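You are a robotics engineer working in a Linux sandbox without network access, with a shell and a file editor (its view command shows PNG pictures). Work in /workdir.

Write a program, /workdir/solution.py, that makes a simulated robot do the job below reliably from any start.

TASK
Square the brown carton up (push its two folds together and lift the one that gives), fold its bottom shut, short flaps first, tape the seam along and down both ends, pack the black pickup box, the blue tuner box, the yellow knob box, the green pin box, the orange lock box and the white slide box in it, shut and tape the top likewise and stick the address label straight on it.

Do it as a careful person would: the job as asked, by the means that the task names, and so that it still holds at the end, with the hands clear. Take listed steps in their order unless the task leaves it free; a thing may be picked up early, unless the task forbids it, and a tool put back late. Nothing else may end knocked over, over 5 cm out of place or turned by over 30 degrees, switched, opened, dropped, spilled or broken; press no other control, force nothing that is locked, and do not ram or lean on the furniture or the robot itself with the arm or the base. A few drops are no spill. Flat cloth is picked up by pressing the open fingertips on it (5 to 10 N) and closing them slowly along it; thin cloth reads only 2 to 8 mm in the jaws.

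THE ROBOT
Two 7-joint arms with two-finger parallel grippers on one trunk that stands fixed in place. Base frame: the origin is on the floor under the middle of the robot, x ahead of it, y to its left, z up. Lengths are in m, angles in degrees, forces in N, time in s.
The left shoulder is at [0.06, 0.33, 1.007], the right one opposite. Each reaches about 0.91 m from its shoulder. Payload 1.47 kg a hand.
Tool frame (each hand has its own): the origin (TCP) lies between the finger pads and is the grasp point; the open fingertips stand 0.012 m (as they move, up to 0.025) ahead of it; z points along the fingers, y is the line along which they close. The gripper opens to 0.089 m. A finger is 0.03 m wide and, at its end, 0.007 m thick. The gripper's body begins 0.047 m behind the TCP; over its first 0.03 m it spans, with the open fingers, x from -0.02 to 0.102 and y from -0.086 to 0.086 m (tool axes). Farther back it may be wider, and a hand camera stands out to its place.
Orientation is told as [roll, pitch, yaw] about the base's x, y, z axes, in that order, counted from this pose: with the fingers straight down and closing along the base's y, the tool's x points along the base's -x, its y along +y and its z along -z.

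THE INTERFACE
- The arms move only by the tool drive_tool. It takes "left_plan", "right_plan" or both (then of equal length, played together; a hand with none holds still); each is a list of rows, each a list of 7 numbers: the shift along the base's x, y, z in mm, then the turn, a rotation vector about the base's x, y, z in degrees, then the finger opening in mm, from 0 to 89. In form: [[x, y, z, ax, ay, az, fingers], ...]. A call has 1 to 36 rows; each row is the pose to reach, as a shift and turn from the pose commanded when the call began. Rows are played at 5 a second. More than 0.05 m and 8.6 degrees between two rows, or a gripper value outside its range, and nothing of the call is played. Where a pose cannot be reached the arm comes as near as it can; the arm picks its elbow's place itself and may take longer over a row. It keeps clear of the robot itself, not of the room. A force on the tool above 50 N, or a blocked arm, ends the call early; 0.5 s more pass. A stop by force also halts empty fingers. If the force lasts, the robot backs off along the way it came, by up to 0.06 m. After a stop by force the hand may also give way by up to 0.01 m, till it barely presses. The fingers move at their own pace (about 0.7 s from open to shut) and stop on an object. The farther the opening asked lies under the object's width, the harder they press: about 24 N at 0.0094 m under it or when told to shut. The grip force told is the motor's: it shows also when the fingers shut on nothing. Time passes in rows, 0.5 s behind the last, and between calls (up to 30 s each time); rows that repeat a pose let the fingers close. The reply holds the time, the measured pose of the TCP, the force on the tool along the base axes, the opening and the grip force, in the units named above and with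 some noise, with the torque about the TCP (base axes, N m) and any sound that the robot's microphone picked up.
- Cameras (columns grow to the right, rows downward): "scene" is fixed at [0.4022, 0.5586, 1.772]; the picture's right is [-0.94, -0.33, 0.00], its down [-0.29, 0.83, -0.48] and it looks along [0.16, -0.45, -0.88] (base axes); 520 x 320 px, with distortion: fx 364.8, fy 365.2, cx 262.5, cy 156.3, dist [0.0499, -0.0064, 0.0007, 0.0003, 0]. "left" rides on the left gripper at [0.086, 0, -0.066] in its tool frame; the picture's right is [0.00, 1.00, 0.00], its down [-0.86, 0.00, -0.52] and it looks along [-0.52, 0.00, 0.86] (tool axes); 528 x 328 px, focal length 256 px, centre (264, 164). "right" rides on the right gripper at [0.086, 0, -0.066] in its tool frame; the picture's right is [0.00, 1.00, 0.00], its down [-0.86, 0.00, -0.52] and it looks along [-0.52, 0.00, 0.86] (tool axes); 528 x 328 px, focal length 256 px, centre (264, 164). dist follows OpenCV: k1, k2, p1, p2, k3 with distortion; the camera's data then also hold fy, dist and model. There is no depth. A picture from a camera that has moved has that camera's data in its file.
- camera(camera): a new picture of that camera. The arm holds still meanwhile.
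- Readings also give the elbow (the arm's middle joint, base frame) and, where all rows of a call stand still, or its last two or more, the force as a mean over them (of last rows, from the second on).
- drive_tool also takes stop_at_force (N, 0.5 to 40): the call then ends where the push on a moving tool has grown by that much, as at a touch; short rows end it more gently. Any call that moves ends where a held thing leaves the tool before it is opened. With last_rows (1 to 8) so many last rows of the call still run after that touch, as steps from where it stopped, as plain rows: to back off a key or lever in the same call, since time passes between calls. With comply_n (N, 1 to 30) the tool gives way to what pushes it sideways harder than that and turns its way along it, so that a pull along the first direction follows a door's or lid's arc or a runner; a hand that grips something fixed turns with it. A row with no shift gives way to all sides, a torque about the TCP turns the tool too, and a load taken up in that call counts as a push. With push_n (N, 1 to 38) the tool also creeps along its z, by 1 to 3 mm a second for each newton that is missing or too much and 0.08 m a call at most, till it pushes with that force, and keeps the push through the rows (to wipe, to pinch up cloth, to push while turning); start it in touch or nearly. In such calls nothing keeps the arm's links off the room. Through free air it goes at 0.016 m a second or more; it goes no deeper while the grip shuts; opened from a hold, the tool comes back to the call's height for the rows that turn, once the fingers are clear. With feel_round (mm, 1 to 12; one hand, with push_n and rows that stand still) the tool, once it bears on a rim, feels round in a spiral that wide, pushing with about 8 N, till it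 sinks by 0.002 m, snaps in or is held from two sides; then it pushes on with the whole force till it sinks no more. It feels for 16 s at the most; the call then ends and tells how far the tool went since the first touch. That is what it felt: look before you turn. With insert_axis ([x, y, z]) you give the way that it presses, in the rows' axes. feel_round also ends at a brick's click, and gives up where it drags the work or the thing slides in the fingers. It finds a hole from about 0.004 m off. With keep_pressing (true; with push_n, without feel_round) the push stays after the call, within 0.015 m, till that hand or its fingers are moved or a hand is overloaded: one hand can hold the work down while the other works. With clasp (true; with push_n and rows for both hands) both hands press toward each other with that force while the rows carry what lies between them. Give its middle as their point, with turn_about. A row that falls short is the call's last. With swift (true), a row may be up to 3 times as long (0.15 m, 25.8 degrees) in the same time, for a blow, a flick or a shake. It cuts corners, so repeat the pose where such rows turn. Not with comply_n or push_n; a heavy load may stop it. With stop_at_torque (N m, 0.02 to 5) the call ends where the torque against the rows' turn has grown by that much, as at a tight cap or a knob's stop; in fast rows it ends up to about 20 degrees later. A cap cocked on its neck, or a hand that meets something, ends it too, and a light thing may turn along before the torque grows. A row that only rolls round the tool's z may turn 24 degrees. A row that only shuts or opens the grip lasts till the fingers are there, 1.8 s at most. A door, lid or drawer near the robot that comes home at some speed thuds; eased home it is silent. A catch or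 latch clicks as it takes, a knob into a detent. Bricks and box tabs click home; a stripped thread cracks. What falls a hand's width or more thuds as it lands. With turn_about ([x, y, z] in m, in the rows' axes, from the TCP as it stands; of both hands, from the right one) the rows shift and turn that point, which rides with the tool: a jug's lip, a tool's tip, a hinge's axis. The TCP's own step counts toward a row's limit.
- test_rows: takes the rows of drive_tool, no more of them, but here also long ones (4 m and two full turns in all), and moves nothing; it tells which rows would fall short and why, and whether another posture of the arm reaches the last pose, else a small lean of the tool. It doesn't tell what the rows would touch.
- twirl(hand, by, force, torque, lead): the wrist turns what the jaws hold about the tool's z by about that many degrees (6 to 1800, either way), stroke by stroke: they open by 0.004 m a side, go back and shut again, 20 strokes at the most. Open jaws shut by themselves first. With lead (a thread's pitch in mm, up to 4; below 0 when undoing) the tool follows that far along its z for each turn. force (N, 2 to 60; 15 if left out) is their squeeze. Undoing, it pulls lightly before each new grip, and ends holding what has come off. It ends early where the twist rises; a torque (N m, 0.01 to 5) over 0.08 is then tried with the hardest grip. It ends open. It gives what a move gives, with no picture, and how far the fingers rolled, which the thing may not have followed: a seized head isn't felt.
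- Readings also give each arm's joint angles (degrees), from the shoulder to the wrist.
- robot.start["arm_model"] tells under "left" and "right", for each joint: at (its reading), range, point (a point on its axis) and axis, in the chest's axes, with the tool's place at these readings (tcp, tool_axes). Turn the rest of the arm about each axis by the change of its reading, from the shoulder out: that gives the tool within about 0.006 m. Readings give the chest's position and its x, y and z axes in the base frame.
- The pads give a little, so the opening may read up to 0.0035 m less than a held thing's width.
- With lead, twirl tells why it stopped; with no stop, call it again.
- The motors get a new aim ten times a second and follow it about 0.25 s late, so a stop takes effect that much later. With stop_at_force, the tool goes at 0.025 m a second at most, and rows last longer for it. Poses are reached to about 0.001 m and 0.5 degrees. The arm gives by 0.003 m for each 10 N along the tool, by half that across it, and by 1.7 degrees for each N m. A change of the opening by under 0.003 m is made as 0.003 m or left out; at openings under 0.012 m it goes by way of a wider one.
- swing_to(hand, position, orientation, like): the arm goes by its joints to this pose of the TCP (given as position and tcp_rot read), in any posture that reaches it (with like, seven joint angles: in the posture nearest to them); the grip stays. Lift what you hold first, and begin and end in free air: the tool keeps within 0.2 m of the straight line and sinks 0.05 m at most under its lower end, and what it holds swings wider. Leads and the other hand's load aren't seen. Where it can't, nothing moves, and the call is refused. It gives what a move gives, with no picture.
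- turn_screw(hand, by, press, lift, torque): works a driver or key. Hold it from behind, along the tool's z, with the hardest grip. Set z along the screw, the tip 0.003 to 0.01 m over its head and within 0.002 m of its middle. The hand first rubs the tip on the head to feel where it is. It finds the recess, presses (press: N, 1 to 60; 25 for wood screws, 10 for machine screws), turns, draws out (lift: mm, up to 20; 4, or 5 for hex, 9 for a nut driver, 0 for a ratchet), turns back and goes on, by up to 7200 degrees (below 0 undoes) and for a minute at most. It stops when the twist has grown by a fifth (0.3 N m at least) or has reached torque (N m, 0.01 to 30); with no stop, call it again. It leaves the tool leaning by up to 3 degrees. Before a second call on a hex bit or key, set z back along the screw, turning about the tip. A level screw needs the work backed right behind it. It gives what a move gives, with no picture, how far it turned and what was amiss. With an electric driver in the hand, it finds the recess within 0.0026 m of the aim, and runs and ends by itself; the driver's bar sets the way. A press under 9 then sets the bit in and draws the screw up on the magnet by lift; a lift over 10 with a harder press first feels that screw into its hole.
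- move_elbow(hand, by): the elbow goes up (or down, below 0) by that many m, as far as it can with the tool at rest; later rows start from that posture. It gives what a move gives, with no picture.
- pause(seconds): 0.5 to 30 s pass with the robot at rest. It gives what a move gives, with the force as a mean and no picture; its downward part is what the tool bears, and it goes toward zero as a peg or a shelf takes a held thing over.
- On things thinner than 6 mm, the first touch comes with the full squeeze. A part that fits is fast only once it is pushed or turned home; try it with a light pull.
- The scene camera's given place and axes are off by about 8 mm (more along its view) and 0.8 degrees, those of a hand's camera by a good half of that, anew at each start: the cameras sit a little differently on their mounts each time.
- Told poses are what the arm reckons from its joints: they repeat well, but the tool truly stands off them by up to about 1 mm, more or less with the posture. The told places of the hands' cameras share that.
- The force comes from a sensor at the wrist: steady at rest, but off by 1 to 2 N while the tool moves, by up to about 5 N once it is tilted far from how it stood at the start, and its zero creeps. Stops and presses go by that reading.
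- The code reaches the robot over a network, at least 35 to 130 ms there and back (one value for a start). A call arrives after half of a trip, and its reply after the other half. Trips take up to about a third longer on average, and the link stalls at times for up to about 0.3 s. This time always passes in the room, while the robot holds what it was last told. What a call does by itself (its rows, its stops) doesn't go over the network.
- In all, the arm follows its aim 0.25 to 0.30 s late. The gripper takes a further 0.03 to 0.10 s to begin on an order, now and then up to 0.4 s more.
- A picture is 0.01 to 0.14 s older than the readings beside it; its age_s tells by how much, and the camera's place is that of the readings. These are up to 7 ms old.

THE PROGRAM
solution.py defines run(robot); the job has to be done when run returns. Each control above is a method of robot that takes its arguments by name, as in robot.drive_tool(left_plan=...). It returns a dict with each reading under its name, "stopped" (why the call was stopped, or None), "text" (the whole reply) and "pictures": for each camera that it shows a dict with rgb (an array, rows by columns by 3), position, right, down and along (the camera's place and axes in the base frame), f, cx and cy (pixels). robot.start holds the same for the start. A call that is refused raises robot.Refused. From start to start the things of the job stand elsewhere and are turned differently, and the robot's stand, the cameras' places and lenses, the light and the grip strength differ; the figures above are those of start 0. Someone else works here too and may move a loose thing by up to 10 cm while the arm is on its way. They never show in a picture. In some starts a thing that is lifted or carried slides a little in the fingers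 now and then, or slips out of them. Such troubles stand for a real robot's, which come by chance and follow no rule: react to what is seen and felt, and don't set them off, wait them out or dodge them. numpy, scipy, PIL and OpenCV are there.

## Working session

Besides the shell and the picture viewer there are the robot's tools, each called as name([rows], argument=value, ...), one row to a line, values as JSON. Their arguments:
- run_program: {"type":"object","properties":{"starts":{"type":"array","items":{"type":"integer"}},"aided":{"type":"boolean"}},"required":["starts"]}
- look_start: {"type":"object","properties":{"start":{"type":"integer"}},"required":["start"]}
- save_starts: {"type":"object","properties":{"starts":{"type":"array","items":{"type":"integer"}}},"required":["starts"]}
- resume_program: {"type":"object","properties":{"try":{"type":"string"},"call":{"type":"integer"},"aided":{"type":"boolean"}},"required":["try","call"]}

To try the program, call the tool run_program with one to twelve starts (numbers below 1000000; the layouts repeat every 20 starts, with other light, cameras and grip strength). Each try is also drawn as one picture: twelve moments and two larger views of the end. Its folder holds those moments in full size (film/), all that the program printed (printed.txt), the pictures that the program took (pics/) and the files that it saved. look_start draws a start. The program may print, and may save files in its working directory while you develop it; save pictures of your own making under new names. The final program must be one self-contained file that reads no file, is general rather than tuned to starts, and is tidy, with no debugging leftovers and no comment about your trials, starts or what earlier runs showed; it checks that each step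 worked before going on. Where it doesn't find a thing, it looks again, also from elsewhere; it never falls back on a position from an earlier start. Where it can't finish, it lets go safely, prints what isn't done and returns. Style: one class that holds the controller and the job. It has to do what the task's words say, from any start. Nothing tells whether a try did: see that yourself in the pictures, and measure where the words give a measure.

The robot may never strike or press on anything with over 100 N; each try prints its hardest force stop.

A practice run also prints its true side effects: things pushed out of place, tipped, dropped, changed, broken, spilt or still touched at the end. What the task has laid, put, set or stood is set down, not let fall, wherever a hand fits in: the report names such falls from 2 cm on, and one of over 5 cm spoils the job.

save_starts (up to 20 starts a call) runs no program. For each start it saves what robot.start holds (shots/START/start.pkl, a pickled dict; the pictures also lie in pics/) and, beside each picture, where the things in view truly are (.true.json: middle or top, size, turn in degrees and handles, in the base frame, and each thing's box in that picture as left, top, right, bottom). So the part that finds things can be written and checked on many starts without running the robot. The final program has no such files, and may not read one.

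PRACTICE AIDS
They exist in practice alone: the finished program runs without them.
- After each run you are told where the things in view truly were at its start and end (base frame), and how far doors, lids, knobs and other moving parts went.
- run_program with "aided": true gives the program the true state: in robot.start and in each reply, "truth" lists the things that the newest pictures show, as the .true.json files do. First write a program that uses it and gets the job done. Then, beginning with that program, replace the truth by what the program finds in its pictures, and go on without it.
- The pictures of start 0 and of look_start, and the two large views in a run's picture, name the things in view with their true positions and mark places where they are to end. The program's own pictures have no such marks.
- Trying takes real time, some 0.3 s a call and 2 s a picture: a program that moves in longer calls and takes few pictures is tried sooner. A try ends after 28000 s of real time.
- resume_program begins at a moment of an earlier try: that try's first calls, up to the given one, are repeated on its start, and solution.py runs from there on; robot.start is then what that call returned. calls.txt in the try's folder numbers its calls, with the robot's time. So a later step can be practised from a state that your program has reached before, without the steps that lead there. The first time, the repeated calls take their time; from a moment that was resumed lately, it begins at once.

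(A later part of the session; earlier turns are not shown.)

```bash
cd /workdir; cat core.py
```

```text
import functools
import math
import re

import cv2
import numpy as np
from scipy.spatial.transform import Rotation

X, Y, Z = np.eye(3)
HANDS = ('left', 'right')
SIDE = {'left': -1, 'right': 1}
TABLE = 0.85

# ---------------------------------------------------------------- geometry

def vec(*parts):
    return np.array(parts, float)


def unit(v):
    return v / np.linalg.norm(v, axis=-1, keepdims=True)


def sind(angle):
    return np.sin(np.radians(angle))


def cosd(angle):
    return np.cos(np.radians(angle))


def level(heading):
    """Level unit vectors of those headings."""
    return np.stack([cosd(heading), sind(heading), np.zeros_like(heading)], -1)


def heading_of(v):
    return math.degrees(math.atan2(v[1], v[0]))


def wrap(angle, period=360):
    return (angle + period / 2) % period - period / 2


def at_height(point, z):
    return vec(point[0], point[1], z)


def turn(axis, angle):
    return Rotation.from_rotvec(unit(axis) * math.radians(angle)).as_matrix()


def turn_between(a, b):
    """Rotation vector, in degrees, that takes the axes a to the axes b."""
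    return np.degrees(Rotation.from_matrix(b @ a.T).as_rotvec())


def frame(z, x):
    """Tool axes with the fingers along z and the camera as far toward x as that allows."""
    z = unit(z)
    x = unit(x - (x @ z) * z)
    return np.column_stack([x, np.cross(z, x), z])


DOWN = frame(-Z, -X)

# A pose is (TCP, tool axes, opening in mm).

def shifted(pose, by):
    return pose[0] + by, pose[1], pose[2]


def opened(pose, opening):
    return pose[0], pose[1], opening


def backed(pose, by):
    return shifted(pose, -by * pose[1][:, 2])


def carried(pose, pivot, rotation, to):
    """The pose after what it holds has turned about pivot, and pivot has gone to another place."""
    return to + rotation @ (pose[0] - pivot), rotation @ pose[1], pose[2]


def between(a, b, share):
    rotation = Rotation.from_rotvec(np.radians(turn_between(a[1], b[1])) * share).as_matrix()
    return a[0] + (b[0] - a[0]) * share, rotation @ a[1], a[2] + (b[2] - a[2]) * share


def subdivide(paths, step, angle):
    """Equally long lists of poses, filled in so that no hand goes or turns more than that at once."""
    rows = {hand: [] for hand in paths}
    for k in range(len(next(iter(paths.values()))) - 1):
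        count = max(math.ceil(max(np.linalg.norm(p[k + 1][0] - p[k][0]) / step,
                                  np.linalg.norm(turn_between(p[k][1], p[k + 1][1])) / angle, 1) - 1e-6)
                    for p in paths.values())
        for hand, p in paths.items():
            rows[hand] += [between(p[k], p[k + 1], i / count) for i in range(1, count + 1)]
    return rows


def tip_lead(opening):
    """How far the fingertips stand ahead of the TCP."""
    return math.sqrt(0.055 ** 2 - (opening / 2000 - 0.009) ** 2) - 0.030


def view_pose(target, distance, azimuth, elevation, roll=0):
    """The pose from which a hand's camera looks down on the target, and sees it clear of the shut fingers."""
    along = cosd(elevation) * level(azimuth) - sind(elevation) * Z
    right = turn(along, roll) @ level(azimuth - 90)
    axes = turn(right, -8) @ np.column_stack([right, np.cross(along, right), along]) @ CAMERA_AXES.T
    return target - distance * along - axes @ CAMERA_AT, axes, 0


def touching(axes, point, normal, opening=0):
    """Pose whose fingertips, centred over the point, just touch the plane there."""
    n = axes.T @ normal
    rim = 0.015 * abs(n[0]) + (0.007 + opening / 2000) * abs(n[1])
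    return point + normal * rim - axes[:, 2] * tip_lead(opening), axes, opening


# ---------------------------------------------------------------- the arms

SHOULDER = {'left': vec(0.06, 0.33, 1.007), 'right': vec(0.06, -0.33, 1.007)}
UPPER_ARM, FOREARM, WRIST_TO_TCP = vec(0.0525, 0, 0.293), vec(-0.0775, 0, 0.3425), vec(-0.076, 0, 0.247)
JOINT_LOW, JOINT_HIGH = vec(-175, -116, -175, -3, -175, -95, -175), vec(175, 118, 175, 181, 175, 178, 175)
FLANGE = np.diag([-1.0, -1.0, 1.0])
SPINE = vec(-0.18, 0, 1), None, vec(0.1, 0, 1)
PEDESTALS = np.array([(*(SHOULDER[hand] - Z * down), 0.095) for hand in HANDS for down in (0, 0.1, 0.2)])
CAMERA_AT = vec(0.086, 0, -0.066)
CAMERA_AXES = np.array([[0, 1, 0], [-0.8563, 0, -0.5165], [-0.5165, 0, 0.8563]]).T

# Balls (x, y, z, radius) that fill the links and the gripper, each in its own axes.
LINK_BALLS = {
    2: [(0, 0, 0, .07), (0, 0, .08, .055), (0, 0, .15, .052), (.02, 0, .22, .052)],
    3: [(0, .04, 0, .056), (0, -.04, 0, .056), (-.05, 0, .07, .055), (-.0775, 0, .14, .048),
        (-.0775, 0, .21, .046), (-.0775, 0, .28, .046)],
    5: [(0, .03, 0, .05), (0, -.03, 0, .05), (-.076, 0, 0, .046), (-.076, 0, .05, .045), (-.076, 0, .1, .042)],
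}
BODY_BALLS = [(0, 0, -.115, .04), (0, .026, -.075, .028), (0, -.026, -.075, .028), (-.035, 0, -.1, .023),
              (-.047, 0, -.085, .012),
              (.092, 0, -.083, .024), (.075, 0, -.115, .014), (.055, 0, -.14, .014)]


def spin(axis, angles):
    """Rotation matrices about the base's y (1) or z (2), one for each angle in radians."""
    i, j = ((2, 0), (0, 1))[axis - 1]
    m = np.zeros(np.shape(angles) + (3, 3))
    m[..., axis, axis] = 1
    m[..., i, i] = m[..., j, j] = np.cos(angles)
    m[..., j, i] = np.sin(angles)
    m[..., i, j] = -m[..., j, i]
    return m


def joint_signs(hand):
    return np.array([SIDE[hand], 1] * 3 + [SIDE[hand]])


def chain(hand, q):
    """For postures q (n x 7): each joint's place and the axes of the link after it, the TCP and the tool's axes."""
    angles = np.radians(q * joint_signs(hand))
    axes, links = np.eye(3), []
    for k in range(7):
        axes = axes @ spin(2 - k % 2, angles[:, k])
        links.append(axes)
    shoulder = np.tile(SHOULDER[hand], (len(q), 1))
    elbow = shoulder + links[2] @ UPPER_ARM
    wrist = elbow + links[3] @ FOREARM
    tcp = wrist + links[5] @ WRIST_TO_TCP
    return [shoulder] * 3 + [elbow, wrist, wrist, tcp], links, tcp, links[6] @ FLANGE


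def postures(hand, pose, step=6):
    """All postures that reach the pose, in steps of the last joint."""
    last = np.radians(np.arange(-168, 169, step)).repeat(2)
    branch = np.tile([1, -1], len(last) // 2)
    hand_axes = pose[1] @ FLANGE @ spin(2, -last)
    to_wrist = pose[0] - hand_axes @ WRIST_TO_TCP - SHOULDER[hand]
    upper, fore = np.linalg.norm(UPPER_ARM), np.linalg.norm(FOREARM)
    bend = ((to_wrist ** 2).sum(1) - upper ** 2 - fore ** 2) / (2 * upper * fore)
    elbow = math.atan2(*UPPER_ARM[::2]) - math.atan2(*FOREARM[::2]) + np.arccos(np.clip(bend, -1, 1))
    line, fore_axis = unit(UPPER_ARM + spin(1, elbow) @ FOREARM), spin(1, elbow)[:, :, 2]
    aim, pitch_axis = unit(to_wrist), hand_axes[:, :, 1]
    across = aim - (aim * pitch_axis).sum(1, keepdims=True) * pitch_axis
    share = (line * fore_axis).sum(1) / np.linalg.norm(across, axis=1)
    forearm = (share[:, None] * unit(across)
               + (branch * np.sqrt(np.clip(1 - share ** 2, 0, 1)))[:, None] * np.cross(pitch_axis, unit(across)))

    def triad(a, b):
        c = unit(np.cross(a, b) + 1e-12)
        return np.stack([a, c, np.cross(a, c)], -1)

    arm = triad(aim, forearm) @ triad(line, fore_axis).transpose(0, 2, 1)
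    rest = (arm @ spin(1, elbow)).transpose(0, 2, 1) @ hand_axes
    q = np.degrees(np.stack([np.arctan2(arm[:, 1, 2], arm[:, 0, 2]), np.arccos(np.clip(arm[:, 2, 2], -1, 1)),
                             np.arctan2(arm[:, 2, 1], -arm[:, 2, 0]), elbow, np.arctan2(-rest[:, 0, 1], rest[:, 1, 1]),
                             np.arctan2(-rest[:, 2, 0], rest[:, 2, 2]), last], 1))[(abs(bend) < 1) & (abs(share) < 1)]
    q = np.vstack([q, wrap(q * [1, -1, 1, 1, 1, 1, 1] + [180, 0, 180, 0, 0, 0, 0])]) * joint_signs(hand)
    return q[(joint_room(q) > 5) & (abs(q[:, [0, 2]]).max(1) < 135)]


def joint_room(q):
    return np.minimum(q - JOINT_LOW, JOINT_HIGH - q).min(-1)


def follow(hand, q, poses):
    """The postures (poses x n x 7) that the robot's least-motion rule runs through, and how far each run falls short."""
    run, short = [q], np.zeros(len(q))
    for a, b in zip(poses, poses[1:]):
        for target, axes, _ in subdivide({hand: [a, b]}, 0.025, 7)[hand] + [b]:
            places, links, tcp, tool = chain(hand, q)
            pivots = np.stack([links[k][:, :, 2 - k % 2] for k in range(7)], 1) * joint_signs(hand)[:, None]
            jacobian = np.concatenate([np.cross(pivots, tcp[:, None] - np.stack(places, 1)), 0.2 * pivots], 2)
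            error = np.hstack([target - tcp, 0.1 * np.cross(tool, axes, axis=-2).sum(2)])
            gram = jacobian.transpose(0, 2, 1) @ jacobian + 2e-5 * np.eye(6)
            change = np.degrees(jacobian @ np.linalg.solve(gram, error[:, :, None]))[:, :, 0]
            q = q + np.clip(change, -25, 25)
        short = np.maximum(short, np.linalg.norm(b[0] - chain(hand, q)[2], axis=1))
        run.append(q)
    return np.array(run), short


def balls(hand, q, opening, load=()):
    """Balls (n x m x 4) that fill the arm, the gripper, what it holds and, as the last two, the fingertips."""
    places, links, tcp, tool = chain(hand, q)
    half, tip = opening / 2000, tip_lead(opening)
    fingers = [(0, side * (half + out), tip - back, radius)
               for out, back, radius in ((.025, .06, .022), (.006, .033, .015), (.001, .011, .011)) for side in (1, -1)]
    parts = [(places[k], links[k], LINK_BALLS[k]) for k in LINK_BALLS] + [(tcp, tool, BODY_BALLS + list(load) + fingers)]
    centres = [origin[:, None] + np.array(part)[:, :3] @ axes.transpose(0, 2, 1) for origin, axes, part in parts]
    radii = np.array([ball[3] for _, _, part in parts for ball in part])
    return np.concatenate([np.concatenate(centres, 1), np.broadcast_to(radii[:, None], (len(q), len(radii), 1))], 2)


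def ball_gap(a, b):
    apart = np.linalg.norm(a[..., :, None, :3] - b[..., None, :, :3], axis=-1)
    return (apart - a[..., :, None, 3] - b[..., None, :, 3]).min((-1, -2))


def block_gap(some_balls, block):
    """Least room between the balls and a block, given as centre, heading (None for an upright drum) and half sizes."""
    centre, heading, half = block
    out = abs((some_balls[..., :3] - centre) @ turn(Z, heading or 0))
    if heading is None:
        out = np.stack([np.hypot(out[..., 0], out[..., 1]) - half[0], out[..., 2] - half[2]], -1)
    else:
        out = out - half
    distance = np.linalg.norm(np.maximum(out, 0), axis=-1) + np.minimum(out.max(-1), 0)
    return (distance - some_balls[..., 3]).min(-1)


def shortfall(room, wanted):
    """Cost that is 0 with the wanted room, 1 with half of it and 4 with none."""
    return 4 * np.clip(1 - room / wanted, 0, None) ** 2


def strain(hand, q):
    """How awkward the postures are: near a joint's end, stretched out, or with the elbow in or down."""
    places = chain(hand, q)[0]
    aim, elbow = unit(places[4] - places[0]), places[3] - places[0]
    up = unit(Z - aim * aim[:, 2:])
    swivel = np.degrees(np.arctan2((elbow * np.cross(aim, up)).sum(1) * SIDE[hand], (elbow * up).sum(1)))
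    return (2 * shortfall(joint_room(q) - 3, 24) + 2 * shortfall(q[:, 3] - 25, 24) + shortfall(165 - q[:, 3], 16)
            + shortfall(elbow[:, 0] + 0.32, 0.18) + ((swivel - 25) / 70) ** 2 + (q[:, 4] / 200) ** 2)


class Core:
    """Motion layer."""

    def __init__(self, robot):
        self.robot = robot
        self.reply = robot.start if 'left_position' in robot.start else robot.pause(seconds=0.5)
        self.aim = {hand: self.measured(hand) for hand in HANDS}
        self.load = {hand: () for hand in HANDS}
        self.busy = {}
        self.barred = []
        self.random = np.random.default_rng(0)
        self.blocks = {}

    # ------------------------------------------------------------ readings

    def measured(self, hand):
        axes = Rotation.from_euler('xyz', self.reply[hand + '_tcp_rot'], degrees=True).as_matrix() @ DOWN
        return vec(*self.reply[hand + '_position']), axes, min(89.0, self.width(hand))

    def width(self, hand):
        return 1000 * self.reply[hand + '_grip_width']

    def force(self, hand):
        return vec(*self.reply[hand + '_ft_force'])

    def joints(self, hand):
        return vec(*self.reply[hand + '_joint angles'])

    def resync(self, hand):
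        self.aim[hand] = opened(self.measured(hand), self.aim[hand][2])

    # ------------------------------------------------------------ straight moves

    def play(self, paths, step=0.04, angle=8.0, rest=0, loose=False, **options):
        """Drives the hands through their poses together.

        Tells whether it ended early: by a stop that was asked for or, if loose, at the end of an arm's reach."""
        rows = subdivide({hand: [self.aim[hand]] + list(p) for hand, p in paths.items()}, step, angle)
        rows = {hand: r + r[-1:] * rest for hand, r in rows.items()}
        while len(next(iter(rows.values()))):
            self.reply = self.robot.drive_tool(**options, **{
                hand + '_plan': [[*map(float, (p - self.aim[hand][0]) * 1000),
                                  *map(float, turn_between(self.aim[hand][1], axes)), float(opening)]
                                 for p, axes, opening in r[:36]] for hand, r in rows.items()})
            why, text = self.reply['stopped'], self.reply['text']
            short = re.search(r'row (\d+): [^)]*short by ([\d.]+) m and ([\d.]+)', text)
            done = int(re.search(r'stopped in row (\d+)', text).group(1)) if why else int(short.group(1)) if short else 36
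            for hand, r in rows.items():
                self.aim[hand] = r[:done][-1]
            if why or short:
                for hand in rows:
                    self.resync(hand)
                if why and 'left the tool' in why:
                    print('   stop:', why, self.busy, [self.width(hand) for hand in HANDS])
                    if not self.still_held():
                        raise RuntimeError('a thing slipped out of the fingers')
                    rows = subdivide({hand: [self.aim[hand]] + r[done - 1:] for hand, r in rows.items()}, step, angle)
                    continue
                if (why and 'as much as was asked' in why) or (short and loose):
                    return True
                raise RuntimeError(f'a move ended early ({why or short.group(0)})')
            rows = {hand: r[36:] for hand, r in rows.items()}
        return False

    def go(self, hand, *poses, **options):
        return self.play({hand: poses}, **options)

    def shift(self, hand, by, **options):
        return self.go(hand, shifted(self.aim[hand], by), **options)

    def grip(self, hand, opening):
        self.aim[hand] = opened(self.aim[hand], opening)
        self.go(hand, self.aim[hand], rest=4)

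    def wait(self, seconds):
        self.reply = self.robot.pause(seconds=seconds)

    def hold(self, hand, opening, least, most, what):
        """Closes the fingers on a thing whose width lies between least and most."""
        self.grip(hand, opening)
        if not least < self.width(hand) < most:
            self.grip(hand, min(most + 20, 89))
            raise RuntimeError(f'{what} is not between the fingers {self.width(hand)}')
        self.busy[hand] = (opening + self.width(hand)) / 2

    def release(self, opening, *hands):
        for hand in hands:
            self.busy.pop(hand, None)
            self.load[hand] = ()
        self.play({hand: [opened(self.aim[hand], opening)] for hand in hands}, rest=4)

    def still_held(self):
        """Whether all that was held still is."""
        if self.busy:
            self.wait(1)
        lost = [hand for hand, least in self.busy.items() if self.width(hand) < least]
        for hand in lost:
            del self.busy[hand]
            self.load[hand] = ()
        return not lost

    # ------------------------------------------------------------ planning

    def body(self, hand, q=None, opening=None):
        q = self.joints(hand)[None] if q is None else q
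        return balls(hand, q, self.aim[hand][2] if opening is None else opening, self.load[hand])

    def room(self, shapes, touched=()):
        """Room that an arm's balls (poses x ... x 4) have to the trunk and to the things on the table.

        touched tells for some things from which pose on they do not count."""
        room = np.min([ball_gap(shapes[..., 10:, :], PEDESTALS), block_gap(shapes, SPINE),
                       (shapes[..., 8:-2, 2] - shapes[..., 8:-2, 3]).min(-1) - TABLE], 0)
        for name, block in self.blocks.items():
            count = 2 * touched[name] if name in touched else len(room)
            room[:count] = np.minimum(room[:count], block_gap(shapes[:count, ..., 4:, :], block))
        return room

    def is_barred(self, hand, q):
        """Which of the postures are like one that the robot has just refused."""
        return np.any([0 * q[:, 0]] + [abs(q - barred).max(1) < 15 for which, barred in self.barred if which == hand], 0)

    def rate(self, hand, path, touched):
        """The best few ways in which the arm can play the path, each as cost, first posture and balls on the way."""
        poses = [path[0]] + [between(a, b, share) for a, b in zip(path, path[1:]) for share in (0.5, 1)]
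        q = postures(hand, poses[0])
        if not len(q):
            return []
        q = q[np.argsort(strain(hand, q))[:50 if len(path) < 8 else 120:2]]
        run, short = follow(hand, q, poses)
        strides = [3 + np.linalg.norm(b[0] - a[0]) / 0.004 + np.linalg.norm(turn_between(a[1], b[1])) for a, b in zip(poses, poses[1:])]
        haste = (abs(np.diff(run, axis=0)).max(2) / np.reshape(strides, (-1, 1))).max(0, initial=0)
        shapes = np.array([self.body(hand, r, pose[2]) for r, pose in zip(run, poses)])
        cost = (strain(hand, run.reshape(-1, 7)).reshape(run.shape[:2]).max(0) + 2000 * np.clip(short - 0.001, 0, None)
                + 2 * shortfall(self.room(shapes, touched).min(0), 0.012) + 4 * np.clip(haste - 1.2, 0, None)
                + abs(q - self.joints(hand)).max(1) / 600 + abs(q - self.home(hand))[:, :3].max(1) / 300 + 8 * self.is_barred(hand, q))
        return [(cost[k], q[k], shapes[:, k]) for k in np.argsort(cost)[:6:2]]

    def choose(self, path, options, **touched):
        """Cost, option and first posture for each hand in options, such that path(hand, option) suits the arms best.

        Earlier options are preferred. A hand without options stays where it is or, if it is free, goes home."""
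        found = {}
        for hand in HANDS:
            found[hand] = [] if hand in options else [(0, None, None, self.body(hand))]
            if hand not in options and hand not in self.busy:
                found[hand].append((0.1, None, self.home(hand), self.body(hand, self.home(hand)[None])))
            for rank, option in enumerate(options.get(hand, ())):
                found[hand] += [(cost + rank / max(10, len(options[hand])), option, q, shapes)
                                for cost, q, shapes in self.rate(hand, path(hand, option), touched)]
            found[hand] = sorted(found[hand], key=lambda way: way[0])[:14]
        best = 1e6, None, None
        for left in found['left']:
            for right in found['right']:
                if left[0] + right[0] < best[0]:
                    gap = ball_gap(left[3], right[3]).min()
                    cost = left[0] + right[0] + 2 * shortfall(gap, 0.03) + 0.2 * shortfall(gap, 0.08)
                    if cost < best[0]:
                        ways = {'left': left, 'right': right}
                        best = (cost, {hand: ways[hand][1] for hand in options},
                                {hand: way[2] for hand, way in ways.items() if way[2] is not None})
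                        self.note = f'L {left[0]:.1f} R {right[0]:.1f} gap {1000 * gap:.0f}'
        return best

    def enter(self, path, options, **touched):
        """Chooses among the options and brings the hands to the first poses of their paths."""
        self.barred = []
        for _ in range(4):
            cost, chosen, starts = self.choose(path, options, **touched)
            if cost < 40 and self.travel(starts):
                self.play({hand: path(hand, option)[:1] for hand, option in chosen.items()}, rest=3)
                return chosen
        raise RuntimeError('the arms cannot reach the work')

    @staticmethod
    @functools.cache
    def home(hand):
        pose = vec(0.3, -0.5 * SIDE[hand], 1.2), turn(Z, -160 * SIDE[hand]) @ DOWN, 0
        q = postures(hand, pose)
        return q[strain(hand, q).argmin()]

    def raised(self, hand, q, by):
        """The posture nearest to q with the tool moved up and toward the shoulder."""
        _, _, tcp, tool = chain(hand, q[None])
        shift = by * (Z + 0.4 * unit(at_height(SHOULDER[hand] - tcp[0], 0)))
        return follow(hand, q[None], [(tcp[0], tool[0], 0), (tcp[0] + shift, tool[0], 0)])[0][-1, 0]

    def route(self, hand, a, b, other):
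        """The postures of a way from a to b past the other arm's balls, and how much room it lacks."""
        up_a, up_b, home = self.raised(hand, a, 0.12), self.raised(hand, b, 0.12), self.home(hand)
        ways = [[a, b], [a, up_a, b], [a, up_b, b], [a, up_a, up_b, b], [a, up_a, home, up_b, b]]
        vias = (up_a + up_b) / 2 + self.random.normal(0, 25, (150, 7))
        for via in vias[np.argsort(strain(hand, vias) + 2 * chain(hand, vias)[3][:, 2, 2])[:60]]:
            ways.append([a, up_a, via, up_b, b] if len(ways) % 2 else [a, (a + up_a) / 2, via, b])
        best = None
        for stops in ways:
            legs = [np.linspace(p, q, 4 * math.ceil(abs(q - p).max() / 36 + 1e-6) + 1)[1:] for p, q in zip(stops, stops[1:])]
            way = np.vstack([a] + legs)
            shapes = self.body(hand, way)
            things = self.room(shapes)
            lack = (joint_room(way[1:]).min() < 3) + 0.02 * self.is_barred(hand, way[4::4]).sum()
            from_ends = np.linalg.norm(shapes[:, -1, :3] - shapes[[0, -1], None, -1, :3], axis=-1)
            for room, wanted in ((things, 0.03), (ball_gap(shapes, other), 0.05)):
                needed = np.minimum((room[[0, -1], None] - 0.003 + 0.15 * from_ends).min(0), wanted)
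                lack += max(0, (needed - room).max())
            if best is None or lack < best[1] - 0.002:
                best = way[4::4], lack
            if lack < 0.002:
                break
        return best

    def ways_to(self, goals):
        """The arms' ways to the postures, one arm after the other; if need be, one of them first goes home."""
        hands, best = list(goals), None
        moves = [[(hand, goals[hand]) for hand in order] for order in (hands, hands[::-1])[:len(hands)]]
        for steps in moves + [[(hand, self.home(hand))] + order for order in moves for hand in HANDS
                              if hand != order[0][0] and (hand in goals or hand not in self.busy)]:
            now, ways = {hand: self.joints(hand) for hand in HANDS}, []
            for hand, goal in steps:
                other = HANDS[hand == 'left']
                if abs(goal - now[hand]).max() > 1:
                    ways.append((hand, *self.route(hand, now[hand], goal, self.body(other, now[other][None]))))
                now[hand] = goal
            lack = sum(way[2] for way in ways)
            if best is None or lack < best[0] - 0.002:
                best = lack, ways
            if lack < 0.004:
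                break
        if best[0] > 0.004:
            print(f'   travel lacks {1000 * best[0]:.0f} mm')
        return [(hand, q) for hand, way, _ in best[1] for q in way]

    def travel(self, goals):
        """Takes the arms through free air to the postures. Tells whether the robot found a way."""
        for _ in range(3):
            try:
                for hand, q in self.ways_to(goals):
                    self.swing(hand, q)
                return True
            except self.robot.Refused as refusal:
                print('   refused', hand, q.round(), refusal)
                self.barred.append((hand, q))
        return False

    def swing(self, hand, q):
        _, _, tcp, tool = chain(hand, q[None])
        angles = Rotation.from_matrix(tool[0] @ DOWN).as_euler('xyz', degrees=True)
        self.reply = self.robot.swing_to(hand=hand, position=tcp[0].tolist(), orientation=angles.tolist(), like=q.tolist())
        self.resync(hand)
        if self.reply['stopped']:
            raise RuntimeError(f"a swing ended early ({self.reply['stopped']})")
        if abs(self.joints(hand) - q)[[1, 3, 4, 5, 6]].max() > 8:
            print('   posture asked', q.round(), 'got', self.joints(hand).round())

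    def park(self, *hands):
        self.travel({hand: self.home(hand) for hand in hands})
```

```bash
cd /workdir; cat sight.py; cat eyes.py
```

```text
from core import *
from scipy.optimize import least_squares

CAMERAS = (*HANDS, 'scene')
BLURS = 5, 2.5, 1.2, 0.5
NO_SLABS = np.zeros((0, 3)), np.zeros((0, 3, 3)), np.zeros((0, 3))


def develop(data, camera, arms):
    """A picture as a pinhole camera would take it, with its edges, and a mask of what the arms leave clear."""
    rgb, f, centre = np.ascontiguousarray(data['rgb']), data['f'], vec(data['cx'], data['cy'])
    if 'dist' in data:
        given, wanted = (np.array([[f, 0, centre[0]], [0, fy, centre[1]], [0, 0, 1]]) for fy in (data['fy'], f))
        rgb = cv2.undistort(rgb, given, np.array(data['dist']), None, wanted)
    place, axes = vec(*data['position']), np.column_stack([data['right'], data['down'], data['along']])
    picture = dict(camera=camera, rgb=rgb, f=f, centre=centre - 0.5, told=(place, axes), place=place, axes=axes)
    rays = sight_rays(picture, np.dstack(np.meshgrid(np.arange(rgb.shape[1]), np.arange(rgb.shape[0]))))
    clear = np.pad(np.ones(np.subtract(rgb.shape[:2], 12), bool), 6)
    for ball in arms:
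        distance, radius = np.linalg.norm(ball[:3] - place), ball[3] + (0.02 if camera == 'scene' else 0.007)
        if distance > 2 * radius:
            clear &= rays @ (ball[:3] - place) < math.sqrt(distance ** 2 - radius ** 2)
    picture.update(clear=clear, edges=edge_fields(rgb, clear))
    return picture


def edge_fields(rgb, clear):
    """For each blur, how plainly an edge runs through each pixel, as a complex number of twice its normal's angle."""
    red, green, blue = cv2.split(np.log(cv2.GaussianBlur(np.float32(rgb), (0, 0), 0.7) + 12))
    slopes = [cv2.Sobel(plane, -1, 1, 0, scale=1 / 8) + 1j * cv2.Sobel(plane, -1, 0, 1, scale=1 / 8)
              for plane in ((red + green + blue) / 3, 1.5 * (red - green), blue - green)]
    around = cv2.GaussianBlur(sum(abs(slope) ** 2 for slope in slopes), (0, 0), 2)
    field = sum(slope ** 2 for slope in slopes) / (around + 0.008 ** 2) * clear
    field = np.float32(np.dstack([field.real, field.imag]))
    return {blur: cv2.GaussianBlur(field, (0, 0), blur) * math.hypot(0.8, blur) / 2 for blur in BLURS}


def sight_rays(picture, pixels):
    flat = (pixels - picture['centre']) / picture['f']
    return unit(np.concatenate([flat, np.ones_like(flat[..., :1])], -1)) @ picture['axes'].T


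def project(picture, points):
    local = (points - picture['place']) @ picture['axes']
    return picture['centre'] + picture['f'] * local[..., :2] / np.maximum(local[..., 2:], 0.01)


def mount(picture, error):
    """Corrects the camera's told place and axes by a shift and a turn in its own axes."""
    place, axes = picture['told']
    picture.update(place=place + axes @ error[:3], axes=axes @ Rotation.from_rotvec(error[3:]).as_matrix())


def crossing(a, b, pixels_a, pixels_b):
    """Where the pixels' rays from two pictures come nearest, and by how many pixels they miss each other."""
    ray_a, ray_b, base = sight_rays(a, pixels_a), sight_rays(b, pixels_b), b['place'] - a['place']
    normal = np.cross(ray_a, ray_b)
    far_a, far_b = ((np.cross(base, ray) * normal).sum(1) / (normal ** 2).sum(1) for ray in (ray_b, ray_a))
    points = (a['place'] + far_a[:, None] * ray_a + b['place'] + far_b[:, None] * ray_b) / 2
    return points, unit(normal) @ base / np.hypot(far_a / a['f'], far_b / b['f'])


def mount_errors(pictures):
    """How each camera sits on its mount: such that rays to the same speck meet, those to the table's on the table."""
    sift, specks, pairs = cv2.SIFT_create(contrastThreshold=0.008, enable_precise_upscale=True), [], []
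    for picture in pictures:
        keys, looks = sift.detectAndCompute(cv2.cvtColor(picture['rgb'], cv2.COLOR_RGB2GRAY), np.uint8(picture['clear']))
        specks.append((np.array([key.pt for key in keys]), np.sqrt(looks / looks.sum(1, keepdims=True))))
    for i, j in zip(*np.triu_indices(len(pictures), 1)):
        likeness = specks[i][1] @ specks[j][1].T
        second, best = np.sqrt(np.maximum(2 - 2 * np.partition(likeness, -2)[:, -2:], 0)).T
        found = best < 0.8 * second
        pairs.append((pictures[i], pictures[j], specks[i][0][found], specks[j][0][likeness.argmax(1)[found]]))
    wooden = np.concatenate([sample(cv2.blur(coloured(a, 'wood'), (11, 11)), np.vstack([pixels, (0, 0)])[None])[0, :-1] > 0.9 for a, _, pixels, _ in pairs])
    spread = np.repeat([0.004, 0.007] * 2 + [0.008, 0.012], 3)

    def crossings(errors):
        for picture in pictures:
            mount(picture, (errors * spread).reshape(3, 6)[CAMERAS.index(picture['camera'])])
        return (np.concatenate(parts) for parts in zip(*(crossing(*pair) for pair in pairs)))

    def misfit(errors):
        points, miss = crossings(errors)
        return np.concatenate([miss[good] / 0.5, (points[on_table, 2] - TABLE) / 0.002, 0.5 * errors])

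    errors = np.zeros(18)
    for most, flat in ((10, 0), (3, 0), (1.5, 0.005), (1.2, 0.004)):
        points, miss = crossings(errors)
        good = (abs(miss) < most) & (abs(points[:, 2] - TABLE) < 0.3)
        on_table = good & wooden & (abs(points[:, 2] - TABLE) < flat)
        errors = least_squares(misfit, errors, loss='soft_l1', ftol=1e-4).x
    return dict(zip(CAMERAS, (errors * spread).reshape(3, 6)))


def sample(image, pixels):
    """The image's values at pixels given as n x m x 2."""
    return cv2.remap(image, np.float32(pixels), None, cv2.INTER_LINEAR)


def slab_edges(halves, spacing):
    """Points along the edges of slabs: for each its slab, and in that slab's axes its place and its piece of edge."""
    found = []
    for slab, half in enumerate(halves):
        for axis, length in enumerate(half):
            count = round(2 * length / spacing)
            for corner in CORNERS[CORNERS[:, axis] > 0] * half:
                piece = np.eye(3)[axis] * 2 * length / max(count, 1)
                found += [(slab, corner - (k + 0.5) * piece, piece) for k in range(count)]
    return [np.array(part) for part in zip(*found)]


def hidden(picture, points, slabs):
    """Which of the points lie behind one of the slabs."""
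    centres, axes, halves = slabs
    eye = np.einsum('si,sij->sj', picture['place'] - centres, axes)[:, None]
    ways = (points - picture['place']) @ axes + 1e-9
    cuts = [(side * np.maximum(halves[:, None] - 0.0004, 0) - eye) / ways for side in (-1, 1)]
    enter, leave = np.minimum(*cuts).max(2), np.maximum(*cuts).min(2)
    return ((enter < leave) & (enter < 0.998) & (leave > 0)).any(0)


def in_view(picture, points, slabs):
    """Which of the points (n x m x 3) the picture shows, clear of the arms and the slabs."""
    clear = sample(np.uint8(picture['clear']), project(picture, points)) > 0
    return clear & ~hidden(picture, points.reshape(-1, 3), slabs).reshape(clear.shape)


def edge_match(model, edges, pictures, states, blur, others):
    """For each state, how much of the pictures' edges lies along the model's, as a share of what the first state shows."""
    centres, axes, halves = model(states)
    slab, places, pieces = edges
    points, steps = (np.concatenate([part[slab == k] @ axes[:, k].transpose(0, 2, 1) for k in range(len(halves))], 1)
                     for part in (places, pieces))
    points += centres[:, slab]
    slabs = [np.concatenate(pair) for pair in zip((centres[0], axes[0], halves), others)]
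    total, length = np.zeros(len(states)), 50
    for picture in pictures:
        seen = ~hidden(picture, points[0], slabs)
        if seen.any():
            pixels = project(picture, points[:, seen])
            run = (project(picture, points[:, seen] + steps[:, seen]) - pixels) @ [1, 1j]
            field = sample(picture['edges'][blur], pixels) @ [1, -1j]
            total -= (field * run ** 2 / (abs(run) + 1e-6)).real.sum(1)
            length += abs(run[0]) @ sample(np.uint8(picture['clear']), pixels[:1])[0]
    return total / length


# The carton: half sizes between the middles of its walls and outside, and heights from the middle of its walls.
HALF_LENGTH, HALF_WIDTH, CARD = 0.1072, 0.0717, 0.0035
OUTER = vec(0.109, 0.0735)
SHORT_HINGE, LONG_HINGE, FLAP, SHUT = 0.042, 0.046, 0.070, 0.0475
OPEN = LONG_HINGE + FLAP
STATE = dict(place=slice(0, 2), heading=2, shear=3, short=slice(4, 6), long=slice(6, 8), lying=8, taped=9)
CORNERS = np.array([(x, y, z) for x in (-1, 1) for y in (-1, 1) for z in (-1, 1)])


def carton_slabs(states):
    """The carton as slabs (centres, axes, half sizes): four walls, four loose flaps and the four at its other end.

    A state holds x, y, heading, the angle between its walls, the loose flaps' angles (left, right, front, back),
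    whether it lies and whether the other end is taped. The loose flaps are on top or, if it lies, toward the robot."""
    lying, taped = states[0, 8:]
    shear, along, across = states[:, 3:4], level(states[:, 2]), level(states[:, 2] + 90)
    back, out = (Z + 0 * along, -across) if lying else (across, Z + 0 * along)
    side = cosd(shear) * along + sind(shear) * back
    height = CARD + (HALF_WIDTH - CARD / 2) * sind(shear) if lying else np.full_like(shear, SHUT if taped else OPEN)
    middle = np.hstack([states[:, :2], TABLE + height])
    walls, loose, others = [], [], []
    for k in range(4):
        sign, short = k % 2 * 2 - 1, k < 2
        length, toward = (side, along) if short else (along, side)
        normal = sign * np.cross(length, out) * (1 if short else -1)
        reach, half = (HALF_LENGTH, HALF_WIDTH) if short else (HALF_WIDTH, HALF_LENGTH)
        centre, hinge = middle + sign * (reach - CARD / 2) * toward + CARD / 2 * normal, SHORT_HINGE if short else LONG_HINGE
        walls.append((centre, np.stack([length, out, normal], -1), (half - CARD / 2, hinge, CARD / 2)))
        for slabs, end, fold in ((loose, out, states[:, 4 + k, None]), (others, -out, 90 * taped)):
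            flap = cosd(fold) * end - sind(fold) * normal
            slabs.append((centre + hinge * end + FLAP / 2 * flap, np.stack([length, flap, np.cross(length, flap)], -1),
                          (half - CARD, FLAP / 2, CARD / 2)))
    centres, axes, halves = zip(*walls, *loose, *others)
    return np.stack(centres, 1), np.stack(axes, 1), np.array(halves)


def fit(model, pictures, guess, spread, others=NO_SLABS, edges=None, draws=1, leads=4):
    """How well the model's edges match at best within about spread of the guess, and in which state.

    The first four numbers of a state are searched together, the rest one by one."""
    halves, random, body = model(guess[None])[2], np.random.default_rng(0), np.arange(len(guess)) < 4
    edges = edges or slab_edges(halves, halves.max() / 7)
    near = np.where(body, spread / draws ** (1 / 3), spread)

    def ranked(state, reach, count, blur):
        states = state + reach * np.vstack([0 * state, random.uniform(-1, 1, (count, len(state)))])
        match = np.concatenate([edge_match(model, edges, pictures, np.vstack([state, part]), blur, others)[1:]
                                for part in np.array_split(states, 1 + count // 1000)])
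        match -= 0.004 * (((states - guess) / (spread + 1e-9)) ** 2).sum(1)
        return states[np.argsort(-match)]

    def refined(state, rounds):
        for blur, share, single in rounds:
            for reach in np.diag(spread)[~body & (spread > 0)]:
                state = ranked(state, single * reach, 30, blur)[0]
            state = ranked(state, share * near * body, 200, blur)[0]
        return state

    states, found = ranked(guess, spread * body, 1500 * draws, BLURS[0]), []
    while len(found) < leads and len(states):
        found.append(refined(states[0], [(BLURS[0], 0.3, 1), (BLURS[1], 0.15, 1), (BLURS[2], 0.08, 0.3)]))
        states = states[(abs(states - states[0]) > 0.4 * near + 1e-9).any(1)]
    state = max(found, key=lambda state: edge_match(model, edges, pictures, state[None], BLURS[2], others)[0])
    state = refined(state, [(BLURS[2], 0.06, 1), (BLURS[3], 0.03, 0.1), (BLURS[3], 0.012, 0.04)])
    return edge_match(model, edges, pictures, state[None], BLURS[2], others)[0], state


WOOD = vec(170, 135, 95)


def wood_colour(pictures):
    """The colour of the bench in a camera's pictures, which tells its cast and the light."""
    grid = np.dstack(np.meshgrid(np.linspace(0.35, 0.8, 60), np.linspace(-0.65, 0.4, 120), TABLE))
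    colours = np.vstack([np.float32(sample(picture['rgb'], pixels)[sample(np.uint8(picture['clear']), pixels) > 0])
                         for picture in pictures for pixels in [project(picture, grid)]])
    red, green, blue = colours.T
    return np.median(colours[(red > 1.15 * green) & (red < 1.7 * green) & (green > 1.25 * blue) & (green < 2.3 * blue) & (red > 70)], 0)


# Ranges of hue, saturation and value, once the light's cast is taken out. Glossy black may shine grey.
COLOURS = {'black': [((0, 0, 0), (360, 1, 0.13)), ((0, 0, 0), (360, 0.4, 0.33)), ((0, 0, 0), (360, 0.16, 0.55))],
           'blue': [((195, 0.2, 0.1), (245, 1, 9))], 'yellow': [((40, 0.42, 0.25), (60, 1, 9))],
           'green': [((95, 0.18, 0.1), (175, 1, 9))], 'orange': [((10, 0.5, 0.25), (27, 1, 9))],
           'white': [((0, 0, 0.45), (360, 0.22, 9))], 'red': [((0, 0.35, 0.15), (10, 1, 9)), ((340, 0.35, 0.15), (360, 1, 9))],
           'wood': [((24, 0.25, 0.2), (42, 0.65, 9))]}


def coloured(picture, colour):
    hsv = cv2.cvtColor(np.float32(cv2.GaussianBlur(picture['rgb'], (0, 0), 0.6) / picture['wood'] * WOOD / 255), cv2.COLOR_RGB2HSV)
    return np.float32(np.any([((hsv >= low) & (hsv <= high)).all(2) for low, high in COLOURS[colour]], 0))


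def colour_share(pictures, colour, points, others):
    """For points (n x m x 3), the share of the pictures that show them in which they have that colour."""
    seen = np.array([in_view(picture, points, others) for picture in pictures])
    votes = np.array([sample(coloured(picture, colour), project(picture, points)) for picture in pictures])
    return np.float32((seen * votes).sum(0) / (seen.sum(0) + 0.3))


def colour_spots(pictures, colour, ground, half, middle, reach, others):
    """The likeliest places of a level patch of that colour and those half sizes, within reach of a point at its height."""
    step = 0.004
    grid = middle + np.dstack(np.meshgrid(*(np.arange(-size, size, step) for size in reach), 0))
    patch, around = (colour_share(pictures, name, grid, others) for name in (colour, ground))
    too_large = cv2.morphologyEx(cv2.medianBlur(patch, 5), cv2.MORPH_OPEN, np.ones((25, 25)))
    window, best, spots = step * np.dstack(np.meshgrid(*[np.arange(-20, 21)] * 2, 0)), 0, []
    for heading in range(0, 180, 15):
        outside = (abs(window @ turn(Z, heading)) - half)[..., :2].max(2)
        inner, ring = (part / part.sum() for part in (outside < 0, (outside > 0.004) & (outside < 0.024)))
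        own, beside = (cv2.filter2D(share, -1, kernel, borderType=cv2.BORDER_CONSTANT)
                       for share, kernel in ((patch - too_large, inner - ring), (around + too_large, ring)))
        best = np.maximum(best, own * (0.3 + beside))
    while len(spots) < 4 and best.max() > max(0.1, 0.5 * spots[0][0] if spots else 0):
        k = np.unravel_index(best.argmax(), best.shape)
        spots.append((best[k], grid[k]))
        best[np.linalg.norm(grid - grid[k], axis=2) < 1.5 * half.max()] = 0
    return spots


def rigid_slabs(centres, halves, states):
    """Slabs of a level thing; a state holds its x, y, heading and z."""
    axes = np.stack([level(states[:, 2]), level(states[:, 2] + 90), np.tile(Z, (len(states), 1))], -1)
    return states[:, None, [0, 1, 3]] + np.array(centres) @ axes.transpose(0, 2, 1), axes[:, None].repeat(len(halves), 1), np.array(halves)
from sight import *

# Each box: its size, the side that the fingers span, its place in the carton (along, across), the height
# of what it stands on there, and where and how tilted the hand holds it so as to pass between the flaps.
BOXES = {
    'black': ((0.080, 0.045, 0.032), 1, (-0.031, -0.024), 0.006, 0.004, 5),
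    'blue': ((0.075, 0.045, 0.030), 1, (0.031, -0.024), 0.006, 0.004, 5),
    'yellow': ((0.052, 0.042, 0.026), 0, (0.0, 0.043), 0.004, -0.005, 26),
    'green': ((0.052, 0.036, 0.022), 0, (0.0, 0.001), 0.039, 0.0, 10),
    'orange': ((0.050, 0.040, 0.026), 0, (0.0, -0.043), 0.039, 0.004, 4),
    'white': ((0.068, 0.030, 0.030), 0, (0.0, 0.044), 0.030, 0.0, 20),
}
LABEL_HALF, FEEDER_TOP = vec(0.03, 0.038, 0.0002), TABLE + 0.0816

# The tape gun, in its own axes: x toward its nose and z along its roller.
GUN_HEIGHT = TABLE + 0.029
HANDLE, HANDLE_HALF, HUB, HUB_RADIUS = vec(-0.0875, -0.018, 0.002), vec(0.0647, 0.0103, 0.0135), vec(0.0363, 0.0087, 0.026), 0.037
GUN_HELD_AT, GUN_HELD_AXES = vec(-0.053, -0.0178, -0.002), frame(vec(sind(46), 0, -cosd(46)), X)


def ring_edges(centre, radius, count):
    angles = np.arange(count) * 360 / count
    return np.zeros(count, int), centre - HANDLE + radius * level(angles), 2 * np.pi * radius / count * level(angles + 90)


GUN_EDGES = [np.concatenate(parts) for parts in zip(slab_edges([HANDLE_HALF], 0.008), ring_edges(HUB, HUB_RADIUS, 30),
                                                    ring_edges(HUB, 0.0538, 40), ring_edges(vec(0.1407, -0.051, 0.027), 0.0115, 10))]


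def gun_seats(states):
    """Where the TCP and the tool's axes are in the gun, for slides along x, y and z and a turn between the pads."""
    return GUN_HELD_AT + states[:, :3], spin(1, np.radians(states[:, 3])) @ GUN_HELD_AXES


def held_gun_slabs(pose, states):
    at, axes = gun_seats(states)
    axes = pose[1] @ axes.transpose(0, 2, 1)
    return pose[0] + np.einsum('nij,nj->ni', axes, HANDLE - at)[:, None], axes[:, None], HANDLE_HALF[None]


def carton_spread(state, place, heading, shear, flaps):
    """How far each number of a carton's state may be off. A flat carton's folds move little, taped flaps not at all."""
    loose = 0.2 if state[3] < 10 else 1
    return vec(place, place, heading, loose * shear, *[loose * flaps * (state[4:8] != 90).any()] * 4, 0, 0)


def top_points(block, count=12):
    centre, heading, half = block
    return centre + (half * np.dstack(np.meshgrid(*[np.linspace(-0.9, 0.9, count)] * 2, 1))) @ turn(Z, heading).T


def apart(block, other):
    """The room between a small block and another one."""
    return block_gap(np.pad(top_points(block, 5).reshape(-1, 3), ((0, 0), (0, 1))), other)


def corners(centres, axes, halves):
    return centres[:, None] + (CORNERS * halves[:, None]) @ axes.transpose(0, 2, 1)


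def bounding_block(points, heading):
    local = points.reshape(-1, 3) @ turn(Z, heading)
    return turn(Z, heading) @ (local.max(0) + local.min(0)) / 2, heading, np.ptp(local, axis=0) / 2


class Eyes(Core):

    # ------------------------------------------------------------ looking

    def pictures(self, *cameras):
        arms = np.vstack([self.body(hand)[0] for hand in HANDS])
        pictures = [develop(self.robot.camera(camera=camera)['pictures'][camera], camera, arms) for camera in cameras]
        return self.corrected(pictures) if self.cameras else pictures

    def corrected(self, pictures):
        for picture in pictures:
            error, picture['wood'] = self.cameras[picture['camera']]
            mount(picture, error)
        return pictures

    def calibrate(self, pictures):
        """Learns each camera's colour cast and how it sits on its mount."""
        woods = {camera: wood_colour([picture for picture in pictures if picture['camera'] == camera]) for camera in CAMERAS}
        for picture in pictures:
            picture['wood'] = woods[picture['camera']]
        self.cameras = {camera: (error, woods[camera]) for camera, error in mount_errors(pictures).items()}
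        return self.corrected(pictures)

    def look(self, target, distance=0.36, hands=HANDS, other_way=0):
        """Pictures of the target from the hands' cameras and the scene's."""
        def path(hand, option):
            swing, elevation, roll = option
            return [view_pose(target, distance, heading_of(target - SHOULDER[hand]) + SIDE[hand] * swing, elevation, roll)]

        hands = [hand for hand in hands if hand not in self.busy]
        ways = np.roll([(25, 50), (0, 50), (25, 65), (0, 80), (0, 65), (-20, 55)], -3 * other_way, 0)
        self.enter(path, {hand: [(*way, roll) for way in ways for roll in (0, 90, -90, 180)] for hand in hands})
        return self.pictures(*hands, 'scene')

    def survey_pictures(self):
        """Pictures of the whole bench from five sides with each hand."""
        pictures = []
        for azimuth, elevation, roll in ((0, 80, -60), (35, 62, 60), (0, 60, 0), (-60, 65, 0), (-35, 60, 100)):
            def path(hand, _):
                target = vec(0.56, 0.08 if hand == 'left' else -0.33, TABLE)
                return [view_pose(target, 0.48, -SIDE[hand] * azimuth, elevation, -SIDE[hand] * roll)]

            self.enter(path, {hand: [0] for hand in HANDS})
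            pictures += self.pictures(*HANDS)
        return pictures + self.pictures('scene')

    def search(self, name, find, target, hands=HANDS):
        """What find(pictures, reach) tells, first from near the target, then from other sides and farther around it."""
        for other_way, (distance, reach) in enumerate(((0.36, 0.14), (0.45, 0.25), (None, 0.5))):
            found = find(self.look(target, distance, hands, other_way) if distance else self.survey_pictures(), reach)
            if found is not None:
                return found
        raise RuntimeError(f'{name} is nowhere to be seen')

    def boxes(self):
        """The boxes that are still on the table."""
        return [name for name in BOXES if name in self.blocks]

    def in_the_way(self, but=None):
        """The slabs of the things that may hide another."""
        slabs = [NO_SLABS] + [(centre[None], turn(Z, heading)[None], half[None]) for name, (centre, heading, half) in self.blocks.items()
                              if name in BOXES and name != but]
        if but != 'carton' and 'carton' in self.blocks:
            slabs.append(self.panels)
        return [np.concatenate(parts) for parts in zip(*slabs)]

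    # ------------------------------------------------------------ finding

    def block_fits(self, pictures, colour, ground, half, middle, reach, others):
        """Where a coloured block of these half sizes may be, within reach of a point at its height: colour, match, block."""
        found = []
        for share, spot in colour_spots(pictures, colour, ground, half, middle + 0.4 * half[2] * Z, reach, others):
            for heading in (0, 60, 120):
                match, state = fit(functools.partial(rigid_slabs, [0 * Z], [half]), pictures, vec(*spot[:2], heading, middle[2]),
                                   vec(0.014, 0.014, 35, 0), others, leads=2)
                found.append((share, match, (state[[0, 1, 3]], wrap(state[2], 180), half)))
        return found

    def likeliest(self, found):
        share, match, block = max(found, key=lambda one: math.sqrt(one[0]) * one[1], default=(0, 0, None))
        self.scores = share, match
        return block if match > 0.33 else None

    def find_label(self, pictures, middle, reach):
        return self.likeliest(self.block_fits(pictures, 'white', 'black', LABEL_HALF, at_height(middle, FEEDER_TOP), reach, NO_SLABS))

    def find_box(self, name, pictures, middle, reach, floor=TABLE):
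        """Centre, heading and half sizes of a box; after a fall, it may lie on any of its faces."""
        size, found = vec(*BOXES[name][0]), []
        for half in (size[list(order)] / 2 for order in ((0, 1, 2), (0, 2, 1), (1, 2, 0))[:3 if name in self.fallen else 1]):
            found += self.block_fits(pictures, name, 'wood', half, at_height(middle, floor + half[2]), reach, self.in_the_way(name))
        return self.likeliest(found)

    def watch_boxes(self, pictures):
        """Finds the boxes again at whose places the pictures show the bare table."""
        for name in self.boxes():
            own, bare = (colour_share(pictures, colour, top_points(self.blocks[name]), self.in_the_way(name)).mean() for colour in (name, 'wood'))
            if bare > own + 0.3:
                self.blocks[name] = self.find_box(name, pictures, self.blocks[name][0], (0.15, 0.15)) or self.blocks[name]

    def box_is_at(self, name, pictures, block, slack):
        """Whether the pictures show the box within slack of there."""
        centre, heading, half = block
        others = self.in_the_way(name)
        share = colour_share(pictures, name, top_points(block), others).mean()
        match, state = fit(functools.partial(rigid_slabs, [0 * Z], [half]), pictures, vec(*centre[:2], heading, centre[2]),
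                           vec(2 * slack, 2 * slack, 20, 0), others, leads=2)
        self.scores = share, match, 1000 * math.dist(state[:2], centre[:2]), state[2] - heading
        return share > 0.1 and match > 0.25 and math.dist(state[:2], centre[:2]) < slack and abs(state[2] - heading) < 1500 * slack

    def find_gun(self, pictures, middle, reach):
        """Centre and heading of the tape gun, sought by its red hub."""
        others, found = self.in_the_way(), [(0, None)]
        for _, spot in colour_spots(pictures, 'red', 'wood', vec(0.033, 0.033, 0), at_height(middle, GUN_HEIGHT + HUB[2]), reach, others):
            found.append(fit(functools.partial(rigid_slabs, [HANDLE - HUB], [HANDLE_HALF]), pictures, vec(*spot[:2], 0, spot[2]),
                             vec(0.008, 0.008, 180, 0), others, GUN_EDGES, draws=4, leads=8))
        match, state = max(found, key=lambda one: one[0])
        self.scores = match,
        return (state[[0, 1, 3]] - turn(Z, state[2]) @ HUB, wrap(state[2])) if match > 0.45 else None

    def refind_gun(self):
        """Centre and heading of the tape gun below the right hand, if it still lies about where it was."""
        (x, y, z), heading = self.gun
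        match, state = fit(functools.partial(rigid_slabs, [HANDLE], [HANDLE_HALF]), self.pictures('right'), vec(x, y, heading, z),
                           vec(0.008, 0.008, 4, 0), NO_SLABS, GUN_EDGES, leads=2)
        self.scores = match,
        return (state[[0, 1, 3]], state[2]) if match > 0.45 else None

    def find_gun_seat(self):
        """How the gun sits in the right hand."""
        match, seat = fit(functools.partial(held_gun_slabs, self.measured('right')), self.pictures('right'), np.zeros(4),
                          vec(0.015, 0.002, 0.01, 10), NO_SLABS, GUN_EDGES)
        self.scores = match,
        return seat if match > 0.2 else None

    def find_carton(self, pictures, guesses, reach):
        """The carton's state, first tried near the guesses, then up to reach from them."""
        found = []
        for place, heading, draws, enough in ((0.035, 10, 1, 0.42), (min(reach, 0.2), 35, 14, 0.3)):
            found += [fit(carton_slabs, pictures, guess, carton_spread(guess, place, heading, 15, 30), self.in_the_way('carton'),
                          draws=draws, leads=4 + draws // 3) for guess in guesses]
            match, state = max(found, key=lambda one: one[0])
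            self.scores = match, draws, *[one[0] for one in found if len(found) > 1]
            if match > enough:
                return state
        return None

    def carton_is_there(self):
        cameras = [camera for camera in CAMERAS if not self.load.get(camera)]
        match, state = fit(carton_slabs, self.pictures(*cameras), self.state, carton_spread(self.state, 0.015, 5, 6, 8),
                           self.in_the_way('carton'), leads=2)
        self.scores = match, *(1000 * (state - self.state)[:2]), *(state - self.state)[2:4]
        return match > 0.2 and math.dist(state[:2], self.state[:2]) < 0.007 and abs(state[2] - self.state[2]) < 3
```

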